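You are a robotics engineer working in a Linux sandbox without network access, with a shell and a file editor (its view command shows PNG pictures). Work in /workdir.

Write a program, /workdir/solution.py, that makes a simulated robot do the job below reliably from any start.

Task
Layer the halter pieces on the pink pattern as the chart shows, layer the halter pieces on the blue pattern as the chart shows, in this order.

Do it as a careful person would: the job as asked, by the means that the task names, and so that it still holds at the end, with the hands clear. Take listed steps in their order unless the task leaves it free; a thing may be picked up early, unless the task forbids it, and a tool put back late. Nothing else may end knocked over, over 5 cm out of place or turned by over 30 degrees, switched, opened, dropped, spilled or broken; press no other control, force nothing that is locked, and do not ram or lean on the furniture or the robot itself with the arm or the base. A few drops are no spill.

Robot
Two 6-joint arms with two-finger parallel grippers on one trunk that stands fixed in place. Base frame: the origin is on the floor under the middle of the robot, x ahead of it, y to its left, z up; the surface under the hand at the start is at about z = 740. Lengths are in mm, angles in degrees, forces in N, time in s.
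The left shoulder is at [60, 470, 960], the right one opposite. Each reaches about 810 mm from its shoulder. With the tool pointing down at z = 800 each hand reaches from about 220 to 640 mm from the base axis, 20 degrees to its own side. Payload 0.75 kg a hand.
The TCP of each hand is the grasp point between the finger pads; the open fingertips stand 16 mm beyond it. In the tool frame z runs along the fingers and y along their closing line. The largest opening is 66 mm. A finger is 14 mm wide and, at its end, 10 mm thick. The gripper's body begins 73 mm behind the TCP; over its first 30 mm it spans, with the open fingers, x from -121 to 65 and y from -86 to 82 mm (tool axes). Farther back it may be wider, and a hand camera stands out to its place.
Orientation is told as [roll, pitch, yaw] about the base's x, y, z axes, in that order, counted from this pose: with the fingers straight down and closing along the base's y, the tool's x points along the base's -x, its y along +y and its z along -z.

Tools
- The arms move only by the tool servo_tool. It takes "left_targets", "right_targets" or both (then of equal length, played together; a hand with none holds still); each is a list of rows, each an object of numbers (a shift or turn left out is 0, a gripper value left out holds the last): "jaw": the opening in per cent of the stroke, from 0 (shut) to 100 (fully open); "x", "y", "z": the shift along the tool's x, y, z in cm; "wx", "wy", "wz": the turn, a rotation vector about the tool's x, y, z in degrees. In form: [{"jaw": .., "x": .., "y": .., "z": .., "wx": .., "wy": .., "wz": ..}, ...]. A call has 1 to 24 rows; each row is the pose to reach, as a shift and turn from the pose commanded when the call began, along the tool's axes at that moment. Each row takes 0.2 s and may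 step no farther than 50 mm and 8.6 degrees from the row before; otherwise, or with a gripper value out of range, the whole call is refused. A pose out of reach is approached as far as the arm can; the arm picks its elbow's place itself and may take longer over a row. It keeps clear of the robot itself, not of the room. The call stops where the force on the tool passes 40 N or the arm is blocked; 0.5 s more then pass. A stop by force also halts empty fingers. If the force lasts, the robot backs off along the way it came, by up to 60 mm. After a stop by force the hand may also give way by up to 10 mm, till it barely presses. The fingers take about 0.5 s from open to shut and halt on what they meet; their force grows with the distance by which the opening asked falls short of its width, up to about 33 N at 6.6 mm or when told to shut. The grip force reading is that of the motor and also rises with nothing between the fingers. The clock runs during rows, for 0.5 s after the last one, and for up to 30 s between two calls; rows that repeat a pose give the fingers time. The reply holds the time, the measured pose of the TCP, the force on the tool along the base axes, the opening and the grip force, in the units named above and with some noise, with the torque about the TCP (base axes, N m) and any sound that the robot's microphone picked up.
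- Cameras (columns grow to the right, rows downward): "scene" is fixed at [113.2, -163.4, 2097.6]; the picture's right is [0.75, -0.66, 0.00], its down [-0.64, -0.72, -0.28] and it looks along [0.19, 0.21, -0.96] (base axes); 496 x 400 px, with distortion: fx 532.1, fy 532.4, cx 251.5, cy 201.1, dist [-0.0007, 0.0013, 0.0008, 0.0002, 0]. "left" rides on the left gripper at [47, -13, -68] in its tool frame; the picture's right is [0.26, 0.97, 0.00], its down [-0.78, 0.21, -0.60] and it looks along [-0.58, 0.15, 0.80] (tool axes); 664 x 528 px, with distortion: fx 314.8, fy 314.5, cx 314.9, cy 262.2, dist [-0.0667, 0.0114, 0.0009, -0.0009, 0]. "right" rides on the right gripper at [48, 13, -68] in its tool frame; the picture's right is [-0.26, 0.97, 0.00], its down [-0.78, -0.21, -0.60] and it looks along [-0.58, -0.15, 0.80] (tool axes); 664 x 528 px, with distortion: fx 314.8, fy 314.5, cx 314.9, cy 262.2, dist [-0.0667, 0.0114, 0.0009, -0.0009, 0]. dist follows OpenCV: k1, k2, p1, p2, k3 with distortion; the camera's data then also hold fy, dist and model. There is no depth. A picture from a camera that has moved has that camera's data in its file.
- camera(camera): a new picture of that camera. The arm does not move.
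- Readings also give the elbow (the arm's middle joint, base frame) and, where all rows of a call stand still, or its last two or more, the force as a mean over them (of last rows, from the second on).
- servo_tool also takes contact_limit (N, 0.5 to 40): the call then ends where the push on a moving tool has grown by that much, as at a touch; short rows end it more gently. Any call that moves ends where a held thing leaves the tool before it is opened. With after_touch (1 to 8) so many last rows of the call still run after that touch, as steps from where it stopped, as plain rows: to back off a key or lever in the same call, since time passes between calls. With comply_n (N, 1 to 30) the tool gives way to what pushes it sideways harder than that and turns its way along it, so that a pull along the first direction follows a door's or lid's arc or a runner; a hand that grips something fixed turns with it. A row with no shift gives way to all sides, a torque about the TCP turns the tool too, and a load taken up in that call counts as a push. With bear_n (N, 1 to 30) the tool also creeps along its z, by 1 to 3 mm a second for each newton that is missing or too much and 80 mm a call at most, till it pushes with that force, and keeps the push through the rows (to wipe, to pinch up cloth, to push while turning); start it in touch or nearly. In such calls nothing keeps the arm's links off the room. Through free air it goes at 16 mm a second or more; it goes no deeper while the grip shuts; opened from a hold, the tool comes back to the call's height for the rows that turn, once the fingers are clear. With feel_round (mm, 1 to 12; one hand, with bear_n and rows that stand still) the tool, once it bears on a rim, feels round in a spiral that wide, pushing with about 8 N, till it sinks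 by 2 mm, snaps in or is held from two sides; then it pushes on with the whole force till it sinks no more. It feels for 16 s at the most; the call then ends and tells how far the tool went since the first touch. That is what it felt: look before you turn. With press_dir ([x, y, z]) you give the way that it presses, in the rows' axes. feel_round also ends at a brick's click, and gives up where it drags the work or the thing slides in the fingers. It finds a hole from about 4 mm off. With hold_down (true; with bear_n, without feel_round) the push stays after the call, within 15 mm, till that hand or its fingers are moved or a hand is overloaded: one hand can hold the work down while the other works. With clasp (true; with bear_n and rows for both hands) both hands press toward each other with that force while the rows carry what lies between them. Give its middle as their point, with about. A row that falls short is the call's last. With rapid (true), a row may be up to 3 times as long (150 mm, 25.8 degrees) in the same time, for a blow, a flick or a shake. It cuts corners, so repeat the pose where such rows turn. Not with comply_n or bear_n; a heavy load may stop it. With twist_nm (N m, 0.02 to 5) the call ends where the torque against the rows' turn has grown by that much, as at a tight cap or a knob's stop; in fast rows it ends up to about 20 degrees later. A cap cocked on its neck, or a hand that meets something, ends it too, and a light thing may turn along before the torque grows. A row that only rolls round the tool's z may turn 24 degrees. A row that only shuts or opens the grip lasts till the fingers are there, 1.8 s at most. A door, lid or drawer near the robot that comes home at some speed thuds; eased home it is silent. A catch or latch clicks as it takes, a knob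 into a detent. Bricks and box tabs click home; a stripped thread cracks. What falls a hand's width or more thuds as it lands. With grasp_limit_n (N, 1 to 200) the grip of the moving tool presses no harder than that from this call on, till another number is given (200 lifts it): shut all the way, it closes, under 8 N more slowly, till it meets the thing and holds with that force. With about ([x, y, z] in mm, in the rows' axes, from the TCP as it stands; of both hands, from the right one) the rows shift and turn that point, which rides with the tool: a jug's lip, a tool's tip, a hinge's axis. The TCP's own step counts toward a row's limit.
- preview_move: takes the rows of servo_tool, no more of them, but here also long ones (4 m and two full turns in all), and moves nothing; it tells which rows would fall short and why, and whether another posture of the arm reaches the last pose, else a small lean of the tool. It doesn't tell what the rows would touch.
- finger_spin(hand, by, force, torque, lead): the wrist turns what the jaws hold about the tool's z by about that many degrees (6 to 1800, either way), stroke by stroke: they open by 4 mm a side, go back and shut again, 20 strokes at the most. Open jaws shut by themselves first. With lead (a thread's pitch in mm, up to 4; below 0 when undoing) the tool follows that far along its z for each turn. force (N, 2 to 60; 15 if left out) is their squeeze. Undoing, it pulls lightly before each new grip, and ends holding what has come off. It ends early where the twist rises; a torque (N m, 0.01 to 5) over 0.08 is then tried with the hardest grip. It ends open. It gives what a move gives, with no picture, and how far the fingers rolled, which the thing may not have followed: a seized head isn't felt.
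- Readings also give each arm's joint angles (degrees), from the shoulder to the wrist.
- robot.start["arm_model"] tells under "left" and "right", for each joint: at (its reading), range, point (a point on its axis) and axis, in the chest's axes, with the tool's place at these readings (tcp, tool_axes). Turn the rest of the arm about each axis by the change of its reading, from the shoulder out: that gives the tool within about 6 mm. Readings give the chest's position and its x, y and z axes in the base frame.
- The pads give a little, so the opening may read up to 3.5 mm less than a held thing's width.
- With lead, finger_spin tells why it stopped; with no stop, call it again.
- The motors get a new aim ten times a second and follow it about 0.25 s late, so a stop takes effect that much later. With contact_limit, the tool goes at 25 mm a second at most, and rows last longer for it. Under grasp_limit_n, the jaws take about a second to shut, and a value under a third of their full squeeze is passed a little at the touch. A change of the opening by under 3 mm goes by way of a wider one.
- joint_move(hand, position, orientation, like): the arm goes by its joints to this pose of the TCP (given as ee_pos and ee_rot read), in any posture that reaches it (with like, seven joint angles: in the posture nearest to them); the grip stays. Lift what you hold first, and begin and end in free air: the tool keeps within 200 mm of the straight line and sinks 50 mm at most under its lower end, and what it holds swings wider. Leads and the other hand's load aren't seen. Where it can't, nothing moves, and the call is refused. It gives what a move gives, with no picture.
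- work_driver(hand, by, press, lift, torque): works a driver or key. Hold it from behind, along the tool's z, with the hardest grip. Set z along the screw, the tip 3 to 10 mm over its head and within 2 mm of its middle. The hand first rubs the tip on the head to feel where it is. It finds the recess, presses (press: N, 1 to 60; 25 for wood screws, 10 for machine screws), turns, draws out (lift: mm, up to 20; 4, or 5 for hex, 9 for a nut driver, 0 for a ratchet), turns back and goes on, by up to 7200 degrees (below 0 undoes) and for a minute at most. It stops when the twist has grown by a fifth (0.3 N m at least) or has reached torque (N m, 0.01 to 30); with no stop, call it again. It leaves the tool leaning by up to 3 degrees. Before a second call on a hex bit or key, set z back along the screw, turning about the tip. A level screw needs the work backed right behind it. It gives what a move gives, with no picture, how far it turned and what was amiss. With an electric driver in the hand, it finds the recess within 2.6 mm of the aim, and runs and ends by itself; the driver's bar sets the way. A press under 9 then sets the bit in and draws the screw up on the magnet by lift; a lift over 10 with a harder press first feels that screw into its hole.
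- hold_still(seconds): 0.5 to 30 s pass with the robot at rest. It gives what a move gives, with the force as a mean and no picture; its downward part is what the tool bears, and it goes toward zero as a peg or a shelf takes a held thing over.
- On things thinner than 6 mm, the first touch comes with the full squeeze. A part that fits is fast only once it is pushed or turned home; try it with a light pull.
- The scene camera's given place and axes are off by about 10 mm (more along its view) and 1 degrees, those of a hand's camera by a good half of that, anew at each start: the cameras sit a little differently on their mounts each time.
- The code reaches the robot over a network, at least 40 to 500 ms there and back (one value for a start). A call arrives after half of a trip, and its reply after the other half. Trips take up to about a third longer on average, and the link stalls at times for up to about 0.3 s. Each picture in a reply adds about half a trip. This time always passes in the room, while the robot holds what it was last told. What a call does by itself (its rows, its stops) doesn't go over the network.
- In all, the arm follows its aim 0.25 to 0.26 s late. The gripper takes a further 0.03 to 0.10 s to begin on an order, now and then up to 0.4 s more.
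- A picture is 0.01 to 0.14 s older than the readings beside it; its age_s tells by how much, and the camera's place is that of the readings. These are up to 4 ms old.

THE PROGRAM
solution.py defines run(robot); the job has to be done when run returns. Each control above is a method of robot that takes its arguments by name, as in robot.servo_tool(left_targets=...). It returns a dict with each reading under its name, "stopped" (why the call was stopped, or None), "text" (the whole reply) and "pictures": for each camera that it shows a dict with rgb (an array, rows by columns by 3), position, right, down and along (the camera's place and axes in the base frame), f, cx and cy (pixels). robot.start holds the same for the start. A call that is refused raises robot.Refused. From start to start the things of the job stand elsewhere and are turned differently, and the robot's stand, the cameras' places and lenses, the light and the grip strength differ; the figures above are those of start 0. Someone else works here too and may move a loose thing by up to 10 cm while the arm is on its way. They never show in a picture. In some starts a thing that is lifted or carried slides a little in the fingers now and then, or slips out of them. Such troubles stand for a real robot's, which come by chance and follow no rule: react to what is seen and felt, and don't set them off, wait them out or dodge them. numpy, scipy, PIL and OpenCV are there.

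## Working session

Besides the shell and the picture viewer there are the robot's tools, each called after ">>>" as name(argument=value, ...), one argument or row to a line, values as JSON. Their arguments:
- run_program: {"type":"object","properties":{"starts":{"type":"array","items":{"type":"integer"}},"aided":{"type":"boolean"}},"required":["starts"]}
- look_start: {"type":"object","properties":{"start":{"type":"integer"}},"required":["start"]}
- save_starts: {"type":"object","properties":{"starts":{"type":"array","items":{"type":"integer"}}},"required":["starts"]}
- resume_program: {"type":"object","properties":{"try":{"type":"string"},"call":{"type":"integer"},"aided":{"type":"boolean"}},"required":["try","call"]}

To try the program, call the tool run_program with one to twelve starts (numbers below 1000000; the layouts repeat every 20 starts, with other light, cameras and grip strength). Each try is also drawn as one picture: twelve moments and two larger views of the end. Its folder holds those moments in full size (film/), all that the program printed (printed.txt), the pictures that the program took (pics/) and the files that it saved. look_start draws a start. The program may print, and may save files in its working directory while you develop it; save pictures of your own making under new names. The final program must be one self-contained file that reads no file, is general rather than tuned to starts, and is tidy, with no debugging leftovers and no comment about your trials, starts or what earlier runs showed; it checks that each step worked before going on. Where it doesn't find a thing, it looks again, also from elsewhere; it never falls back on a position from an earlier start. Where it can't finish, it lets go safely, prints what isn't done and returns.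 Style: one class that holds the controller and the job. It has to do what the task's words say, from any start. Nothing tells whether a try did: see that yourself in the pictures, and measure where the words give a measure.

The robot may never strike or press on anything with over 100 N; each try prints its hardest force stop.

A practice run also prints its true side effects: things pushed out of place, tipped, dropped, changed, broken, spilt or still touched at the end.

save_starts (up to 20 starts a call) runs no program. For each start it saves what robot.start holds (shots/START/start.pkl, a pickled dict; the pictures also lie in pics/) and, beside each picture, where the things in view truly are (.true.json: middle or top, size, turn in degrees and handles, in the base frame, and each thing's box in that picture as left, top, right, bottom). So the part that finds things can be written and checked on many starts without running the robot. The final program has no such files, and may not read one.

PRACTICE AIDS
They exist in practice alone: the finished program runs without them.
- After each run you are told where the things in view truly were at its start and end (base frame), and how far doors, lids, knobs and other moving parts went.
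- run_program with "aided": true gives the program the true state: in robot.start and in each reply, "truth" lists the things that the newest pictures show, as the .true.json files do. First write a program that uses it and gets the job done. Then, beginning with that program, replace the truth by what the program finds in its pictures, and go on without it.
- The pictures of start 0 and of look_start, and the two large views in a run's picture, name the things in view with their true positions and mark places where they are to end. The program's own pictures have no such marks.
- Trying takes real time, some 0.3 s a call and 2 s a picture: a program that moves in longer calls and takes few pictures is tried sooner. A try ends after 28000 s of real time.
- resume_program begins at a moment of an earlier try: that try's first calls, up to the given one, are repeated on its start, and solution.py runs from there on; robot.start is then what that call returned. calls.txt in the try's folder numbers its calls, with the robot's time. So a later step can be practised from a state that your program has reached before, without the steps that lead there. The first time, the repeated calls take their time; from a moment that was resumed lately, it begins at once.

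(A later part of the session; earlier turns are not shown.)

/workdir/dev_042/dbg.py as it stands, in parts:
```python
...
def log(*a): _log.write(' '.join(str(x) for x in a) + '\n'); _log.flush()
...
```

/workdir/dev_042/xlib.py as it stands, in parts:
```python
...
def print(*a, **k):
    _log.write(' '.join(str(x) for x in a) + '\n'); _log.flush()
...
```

View /workdir/tmp/a.png

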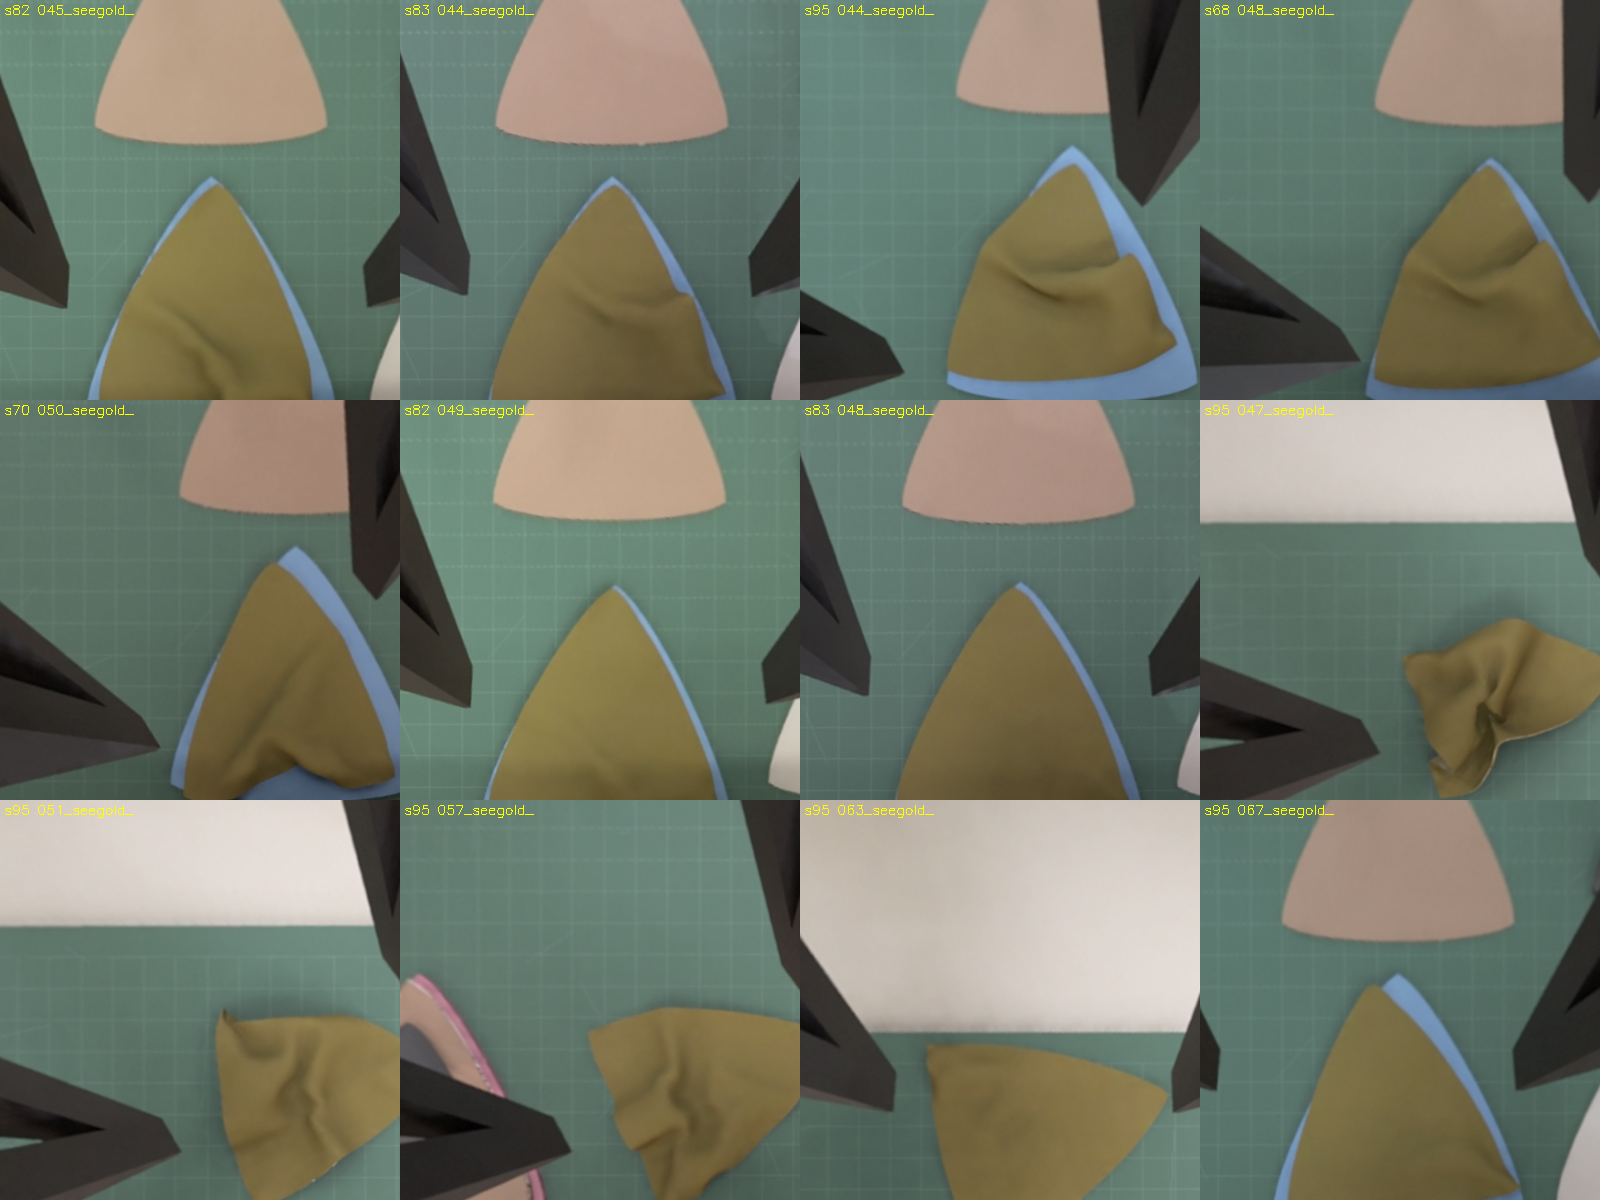

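```bash
cd /workdir; python - <<'E'
import re,glob,numpy as np
for f in sorted(glob.glob('/workdir/runs/0[234][0-9]_start*/log.txt')):
    L=[l for l in open(f).read().split('\n')]
    for i,l in enumerate(L):
        m=re.match(r'LIES \w+ plain (\[\[.*?\]\])(.*)',l)
        if m and i+2<len(L) and 'stroke' in L[i+1] and 'stroke' not in L[i-1]:
            c=np.array(eval(m.group(1)),float)+np.array([[75,0],[-63,73],[-63,-73]]); d=[np.linalg.norm(c[a]-c[b]) for a,b in((0,1),(0,2),(1,2))]-np.array([156.1,156.1,146])
            if d.min()<-4.5:
                print(f.split('/')[-2],d.round())
                j=i
                while j<len(L) and ('LIES' in L[j] or 'stroke' in L[j]): print('    ',re.sub(r'\], \[','|',L[j])[:110]); j+=1
E
sed -n '/RESULT pink gold False/,/RESULT pink gold True/p' runs/042_start84/log.txt | cut -c1-150; grep -h -A1 "tow home" runs/042_start84/log.txt | head -3;  sed -n '/LIES blue mesh/,$p' runs/042_start87/log.txt | cut -c1-200
```

```text
031_start0 [ -3. -12.  -3.]
     LIES blue plain [[1, 5|-1, -5|19, -1]] f 0.50 whole 0.43 rim 0.64 true [5. 1.] top 770 pic 94
       stroke [-33.6 -50.1] [-18.5   0.8]
     LIES blue plain [[-11, -1|-10, -3|-4, -2]] f 0.93 whole 0.67 rim 0.67 true [-8. -2.] top 761 pic 95
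       stroke [38.3 -1.3] [10.7  1. ]
     LIES blue plain [[-1, -2|1, -3|5, -1]] f 0.88 whole 0.63 rim 0.71 true [ 1. -2.] top 761 pic 96
       stroke [-44.4 -52. ] [-5.3  1.5]
     LIES blue plain [[-1, -2|1, -1|4, 0]] f 0.92 whole 0.64 rim 0.84 true [1. 0.] top 761 pic 97
031_start1 [ -4. -17.  -4.]
     LIES pink plain [[2, 1|3, -5|22, 0]] f 0.40 whole 0.29 rim 0.59 true [6. 0.] top 772 pic 17
       stroke [-30.  -48.8] [-20.   -0.5]
     LIES pink plain [[-7, -3|-2, -3|9, 0]] f 0.83 whole 0.42 rim 0.70 true [-2. -1.] top 768 pic 18
       stroke [-41.7 -49.4] [-9.2 -0.5]
     LIES pink plain [[-11, -5|-5, -2|4, 1]] f 0.94 whole 0.51 rim 0.76 true [-6. -1.] top 767 pic 19
       stroke [37.7 -4.1] [11.4  4.9]
     LIES pink plain [[-6, -1|-3, -2|5, 1]] f 0.96 whole 0.53 rim 0.79 true [-2.  0.] top 764 pic 20
       stroke [43.5 -1.1] [5.5 1.3]
     LIES pink plain [[-4, 0|-1, -2|2, 1]] f 0.94 whole 0.59 rim 0.78 true [-1.  0.] top 761 pic 21
031_start1 [-4. -9. -3.]
     LIES blue plain [[-3, -3|-2, -9|9, -6]] f 0.64 whole 0.41 rim 0.76 true [ 0. -4.] top 767 pic 98
       stroke [-50.3  43.1] [2.3 8.6]
     LIES blue plain [[-3, -2|0, -4|3, 0]] f 0.86 whole 0.53 rim 0.83 true [ 0. -2.] top 763 pic 99
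031_start12 [ -5.  -5. -21.]
     LIES pink plain [[-2, 3|-2, -9|-1, 12]] f 0.69 whole 0.35 rim 0.69 true [1. 1.] top 773 pic 17
       stroke [-48.4 -39.5] [  0.6 -12.3]
     LIES pink plain [[-6, -4|-5, -16|-5, 0]] f 0.59 whole 0.42 rim 0.73 true [-3. -6.] top 771 pic 18
       stroke [-53.2  35.5] [ 5.4 16.4]
     LIES pink plain [[-20, 88|73, 52|55, 66]] f 0.26 whole 0.01 rim 0.71 true [ 3. 25.] top 913 pic 19
031_start4 [ -2. -11.  -5.]
     LIES pink plain [[2, 5|-1, -7|18, -1]] f 0.71 whole 0.40 rim 0.63 true [5. 0.] top 771 pic 17
       stroke [-33.7 -50.4] [-18.2   1.1]
     LIES pink plain [[-5, 0|-4, -2|0, 0]] f 0.96 whole 0.66 rim 0.88 true [-4. -1.] top 761 pic 18
       stroke [43.9 -0.5] [5.1 0.5]
     LIES pink plain [[-2, -3|0, -3|2, 0]] f 0.97 whole 0.65 rim 0.86 true [-1. -2.] top 761 pic 19
033_start22 [-1. -5. -4.]
     LIES blue plain [[1, -14|9, -3|-1, 1]] f whole 0.63 rim 0.68 true [ 3. -5.] top 758 pic 45
       stroke [ 49.9 -11.3] [-0.8 13.8]
     LIES blue plain [[-3, -1|2, 2|0, 6]] f whole 0.54 rim 0.72 true [-1.  2.] top 758 pic 46
033_start26 [ -9. -10. -10.]
     LIES blue plain [[-6, -5|7, 0|-2, 10]] f whole 0.13 rim 0.73 true [3. 7.] top 783 pic 42
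       stroke [-50.  -42.4] [ 2.5 -9.7]
     LIES blue plain [[-6, -5|7, 0|-8, 15]] f whole 0.17 rim 0.73 true [3. 8.] top 779 pic 43
       stroke [-54.  -37.9] [  7.8 -15.2]
     LIES blue plain [[0, -7|9, -7|-7, 15]] f whole 0.19 rim 0.71 true [6. 3.] top 774 pic 44
       stroke [-52.3 -38.5] [  7.  -15.4]
     LIES blue plain [[6, -11|11, -20|-1, 8]] f whole 0.36 rim 0.72 true [10. -6.] top 773 pic 45
       stroke [-37.3  31.6] [-10.   17.3]
     LIES blue plain [[0, 1|7, -3|-5, 26]] f whole 0.18 rim 0.70 true [6. 8.] top 773 pic 46
033_start26 [ -4.  -2. -11.]
     LIES blue plain [[-1, -8|8, 0|-8, 12]] f whole 0.43 rim 0.68 true [2. 2.] top 769 pic 56
       stroke [-53.8 -41. ] [  7.8 -12.3]
     LIES blue plain [[2, -11|8, -5|-2, 1]] f whole 0.65 rim 0.71 true [ 3. -4.] top 763 pic 57
       stroke [-42.4  44.9] [-7.8  5.4]
     LIES blue plain [[-68, 122|38, 54|5, 70]] f whole 0.01 rim 0.88 true [-17.  66.] top 927 pic 58
037_start42 [-13. -14.  -7.]
     LIES blue plain [[-4, 4|4, -10|16, -2]] f whole 0.16 rim 0.71  pic 48
       stroke [-35.9 -52. ] [-15.6   2.4]
     LIES blue plain [[-13, -2|-4, -10|-3, 15]] f whole 0.17 rim 0.83  pic 49
       stroke [-51.  -36.5] [  3.2 -15.4]
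     LIES blue plain [[-11, -2|-2, -13|1, 9]] f whole 0.17 rim 0.84  pic 50
       stroke [-49.8  39. ] [ 1.7 12.6]
     LIES blue plain [[-12, 5|0, 3|-4, 23]] f whole 0.17 rim 0.71  pic 51
040_start15 [-24. -22. -19.]
     LIES pink plain [[-19, 9|-5, -18|12, 2]] f whole 0.69 0.89 ptp 3.6 rim 0.41  pic 19
       stroke [-35.3  52.6] [ 4.6 17.9]
     LIES pink plain [[-12, 10|-3, -9|9, 6]] f whole 0.68 0.92 ptp 1.8 rim 0.35  pic 20
       stroke [ 45.8 -11.4] [11.9 -9.7]
     LIES pink plain [[1, 1|4, -7|9, -3]] f whole 0.71 0.95 ptp 0.5 rim 0.55  pic 21
041_start63 [-2. -6. -5.]
     LIES pink plain [[1, -11|8, -2|1, 3]] f whole 0.61 0.89 ptp 1.3 rim 0.67  pic 22
       stroke [-42.4  47.9] [-7.9  2.3]
     LIES pink plain [[-4, -2|-1, -2|1, 2]] f whole 0.63 0.88 ptp 0.7 rim 0.79  pic 23
RESULT pink gold False 157
  corners [[-2, -1], [2, -4], [-3, 34]] [0.97, 0.63, 0.6]
 see plain l [312.2 138.1] 0.3 fit 0.45 top 0 t157 pic 11
  tow shift l corner 0 facing 1 bend 96.0 cost 940 to [323.4 339.6] 95.6
  pinch l [-5.8] h 2.5 pitch 0.0 skew 0.0 o 1.8 lands 0 stops 0 -0.7/1.8
 see plain l [325.3 338.6] 97.3 fit 0.91 top 0 t217 pic 14
  tow home l corner -1 facing 1 bend -97.3 cost 180 to [312.1 140.4] -0.0
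  pinch l [-5.7] h 0.2 pitch 0.0 skew 0.0 o 1.2 lands 1 stops 1 -0.8/1.2
LIES pink plain [[4, -7], [7, -4], [6, 0]] f whole 0.71 0.84 ptp 2.0 rim 0.67  pic 17
RESULT pink gold True 271
  tow home l corner -1 facing 1 bend -49.6 cost 57 to [312.1 140.4] -0.0
  pinch l [-7.3] h -0.3 pitch 0.0 skew 0.0 o 1.3 lands 1 stops 0 +0.8/1.3
--
LIES blue mesh [[1, 1], [2, 4], [0, 1]] f whole 0.81 0.90 ptp 2.2 rim 0.65  pic 53
RESULT blue mesh True 519
 see lining r [487.  -58.1] -0.1 fit 0.84 top 0 t519 pic 54
  pinch r [-7.9] h 2.1 pitch -30.0 skew 0.0 o 1.7 lands 1 stops 0 +2.5/1.7
  steer -60/+6.2/-16 f32,68* | -29/+5.4/-9 f22,52* | -19/+2.3/-23 f23,52 | -4/-2.3/-28 f26,57* | -1/+0.1/+2 f53,62 | -1/-0.8/+1 f52,65
LIES blue lining [[6, -1], [14, -6], [15, -6]] f whole 0.68 0.50 ptp 0.9 rim 0.36  pic 63
  stroke [-35.7  44.8] [-10.    4.4]
LIES blue lining [[3, 6], [7, -2], [13, -3]] f whole 0.69 0.53 ptp 12.8 rim 0.40  pic 64
  stroke [-37.6 -52.8] [-9.3  2. ]
LIES blue lining [[4, -5], [6, -6], [3, -7]] f whole 0.74 0.37 ptp 2.0 rim 0.64  pic 65
RESULT blue lining True 635
 see cup r [ 487.6 -231.2] 0.0 fit 0.96 top 0 t635 pic 66
  cupheld [0.7 0.5] -0.1 f 0.93 1.00
  pinch r [-11.4] h 0.6 pitch 0.0 skew 0.0 o 3.9 lands 2 stops 0 +1.4/3.9
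  cupheld [ 5.8 -4. ] -3.4 f 0.54 0.82
RESULT blue cup True [1.  2.9] 0.3 f 0.96  t694
```

```bash
cd /workdir; python - <<'E'
import cv2,glob,numpy as np
ims=[]
for s,ns in ((87,(57,58,60,62,63,65)),(82,(76,77,78,79,81,82))):
    for n in ns:
        f=glob.glob(f'/workdir/runs/042_start{s}/x_{n:03d}*.png')[0]; im=cv2.imread(f); im=im[0:420,110:560]; im=cv2.resize(im,(428,400)); im=(255*(im/255.)**0.7).astype(np.uint8); cv2.putText(im,f'{s} '+f.split('/')[-1][2:14],(4,14),0,0.5,(0,255,255),1); ims.append(im)
cv2.imwrite('/workdir/tmp/a.png',np.vstack([np.hstack(ims[i:i+4]) for i in (0,4,8)]))
E
grep -h -A1 "pitch -[23]" runs/03[7]_*/log.txt runs/04[12]*/log.txt | cut -c1-200; awk '$2>600 && $2<650' runs/042_start81/calls.txt | tr '\n' ';' | cut -c1-900; ls runs/042_start81/film
```

```text
  pinch r [-1.4] h 2.9 pitch -36.0 skew 16.0 o 1.5 lands 1 stops 1 -1.8/1.5
  steer -47/+3.9/+0 f36,75 | -21/-0.5/-10 f52,86* | -7/+3.4/+20 f53,97 | -6/+4.1/+12 f70,97 | -3/+4.3/+1 f71,96 | -3/+4.1/+0 f70,96
--
  pinch r [-5.3] h 0.7 pitch -30.0 skew 0.0 o 1.8 lands 2 stops 1 +0.3/1.8
  steer -53/+3.8/+7 f29,80 | -27/+4.9/-0 f31,55 | -13/+0.8/-14 f56,84* | -5/+15.7/+15 f41,67* | -4/+5.9/+3 f67,91* | -3/+5.6/-1 f65,92*
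--
  pinch l [-5.] h 1.9 pitch -24.0 skew 0.0 o 1.8 lands 1 stops 0 +0.9/1.5
LIES blue plain [[-6, 4], [-7, -5], [3, -1]] f whole 0.61 rim 0.73  pic 44
--
  pinch r [-4.9] h 2.4 pitch -30.0 skew 0.0 o 2.0 lands 1 stops 0 -0.1/2.0
  steer -43/+1.0/-13 f41,80 | -30/+3.9/+4 f42,78* | -24/+5.3/-6 f40,69 | -4/+0.9/-6 f48,98 | -0/+5.1/+4 f63,94*
--
  pinch r [-1.7] h 3.1 pitch -36.0 skew 16.0 o 1.3 lands 1 stops 1 -1.2/1.3
  steer -46/-0.1/-13 f45,100 | -25/+0.4/+6 f51,89 | -20/+2.1/+11 f56,91* | -11/+1.3/+2 f53,99 | -3/+1.9/+7 f59,99* | -2/+2.1/+5 f62,99* | -2/+2.3/+3 f66,98*
--
  pinch r [-6.7] h 1.4 pitch -30.0 skew 0.0 o 1.6 lands 1 stops 0 +1.5/1.6
  steer -47/+2.9/-8 f45,88 | -32/+4.2/-0 f54,77 | -19/+3.5/-8 f46,76 | -8/+2.2/-2 f60,91* | -2/+3.9/+5 f70,93* | -1/+4.3/+4 f77,93* | -2/+4.5/+4 f79,91*
--
  pinch r [-3.7] h 2.4 pitch -30.0 skew 0.0 o 1.5 lands 2 stops 0 -1.1/1.6
  steer -52/-0.0/-9 f69,98 | -30/+1.8/+5 f62,89* | -18/+2.0/+9 f66,100* | -10/+1.5/+0 f69,100* | -5/+2.7/+2 f66,100 | 1/+3.7/-1 f77,100 | 3/+3.4/+1 f78,100
--
  pinch r [-6.4] h 1.8 pitch -36.0 skew 16.0 o 1.8 lands 1 stops 0 +1.0/1.8
  steer -53/-3.3/-11 f42,93 | -16/-6.8/-1 f49,99 | -11/-4.2/+21 f67,98 | -2/-5.9/-5 f63,99 | 4/-4.1/+3 f69,94* | 5/-5.2/+1 f72,95
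--
  pinch r [-7.7] h 2.1 pitch -30.0 skew 0.0 o 1.6 lands 1 stops 0 +2.4/1.6
  steer -27/-13.9/-8 f52,91* | -23/-13.4/+7 f36,84 | -8/-3.5/+19 f27,53* | -1/-3.9/+3 f45,66 | -1/-1.0/+5 f65,81 | -1/-1.0/+5 f62,78
--
  pinch r [-7.9] h 2.1 pitch -30.0 skew 0.0 o 1.7 lands 1 stops 0 +2.5/1.7
  steer -60/+6.2/-16 f32,68* | -29/+5.4/-9 f22,52* | -19/+2.3/-23 f23,52 | -4/-2.3/-28 f26,57* | -1/+0.1/+2 f53,62 | -1/-0.8/+1 f52,65
361 601.5 s servo_tool;362 603.8 s servo_tool;363 603.9 s camera;364 607.9 s servo_tool;365 608.0 s camera;366 611.1 s servo_tool;367 611.3 s preview_move;368 612.3 s servo_tool;369 613.7 s servo_tool;370 613.9 s camera;371 615.3 s servo_tool;372 616.5 s servo_tool;373 617.7 s servo_tool;374 618.6 s servo_tool;375 619.5 s servo_tool;376 620.5 s servo_tool;377 621.5 s servo_tool;378 622.7 s servo_tool;379 624.0 s servo_tool;380 624.8 s servo_tool;381 625.6 s servo_tool;382 627.2 s servo_tool;383 628.0 s servo_tool;384 629.7 s servo_tool;385 633.1 s servo_tool;386 636.8 s servo_tool;387 640.9 s servo_tool;388 641.9 s servo_tool;389 643.4 s servo_tool;390 645.7 s servo_tool;391 646.6 s servo_tool;
00_0s.png
01_31s.png
02_69s.png
03_93s.png
04_137s.png
05_180s.png
06_255s.png
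07_319s.png
08_451s.png
09_558s.png
10_728s.png
11_770s.png
```

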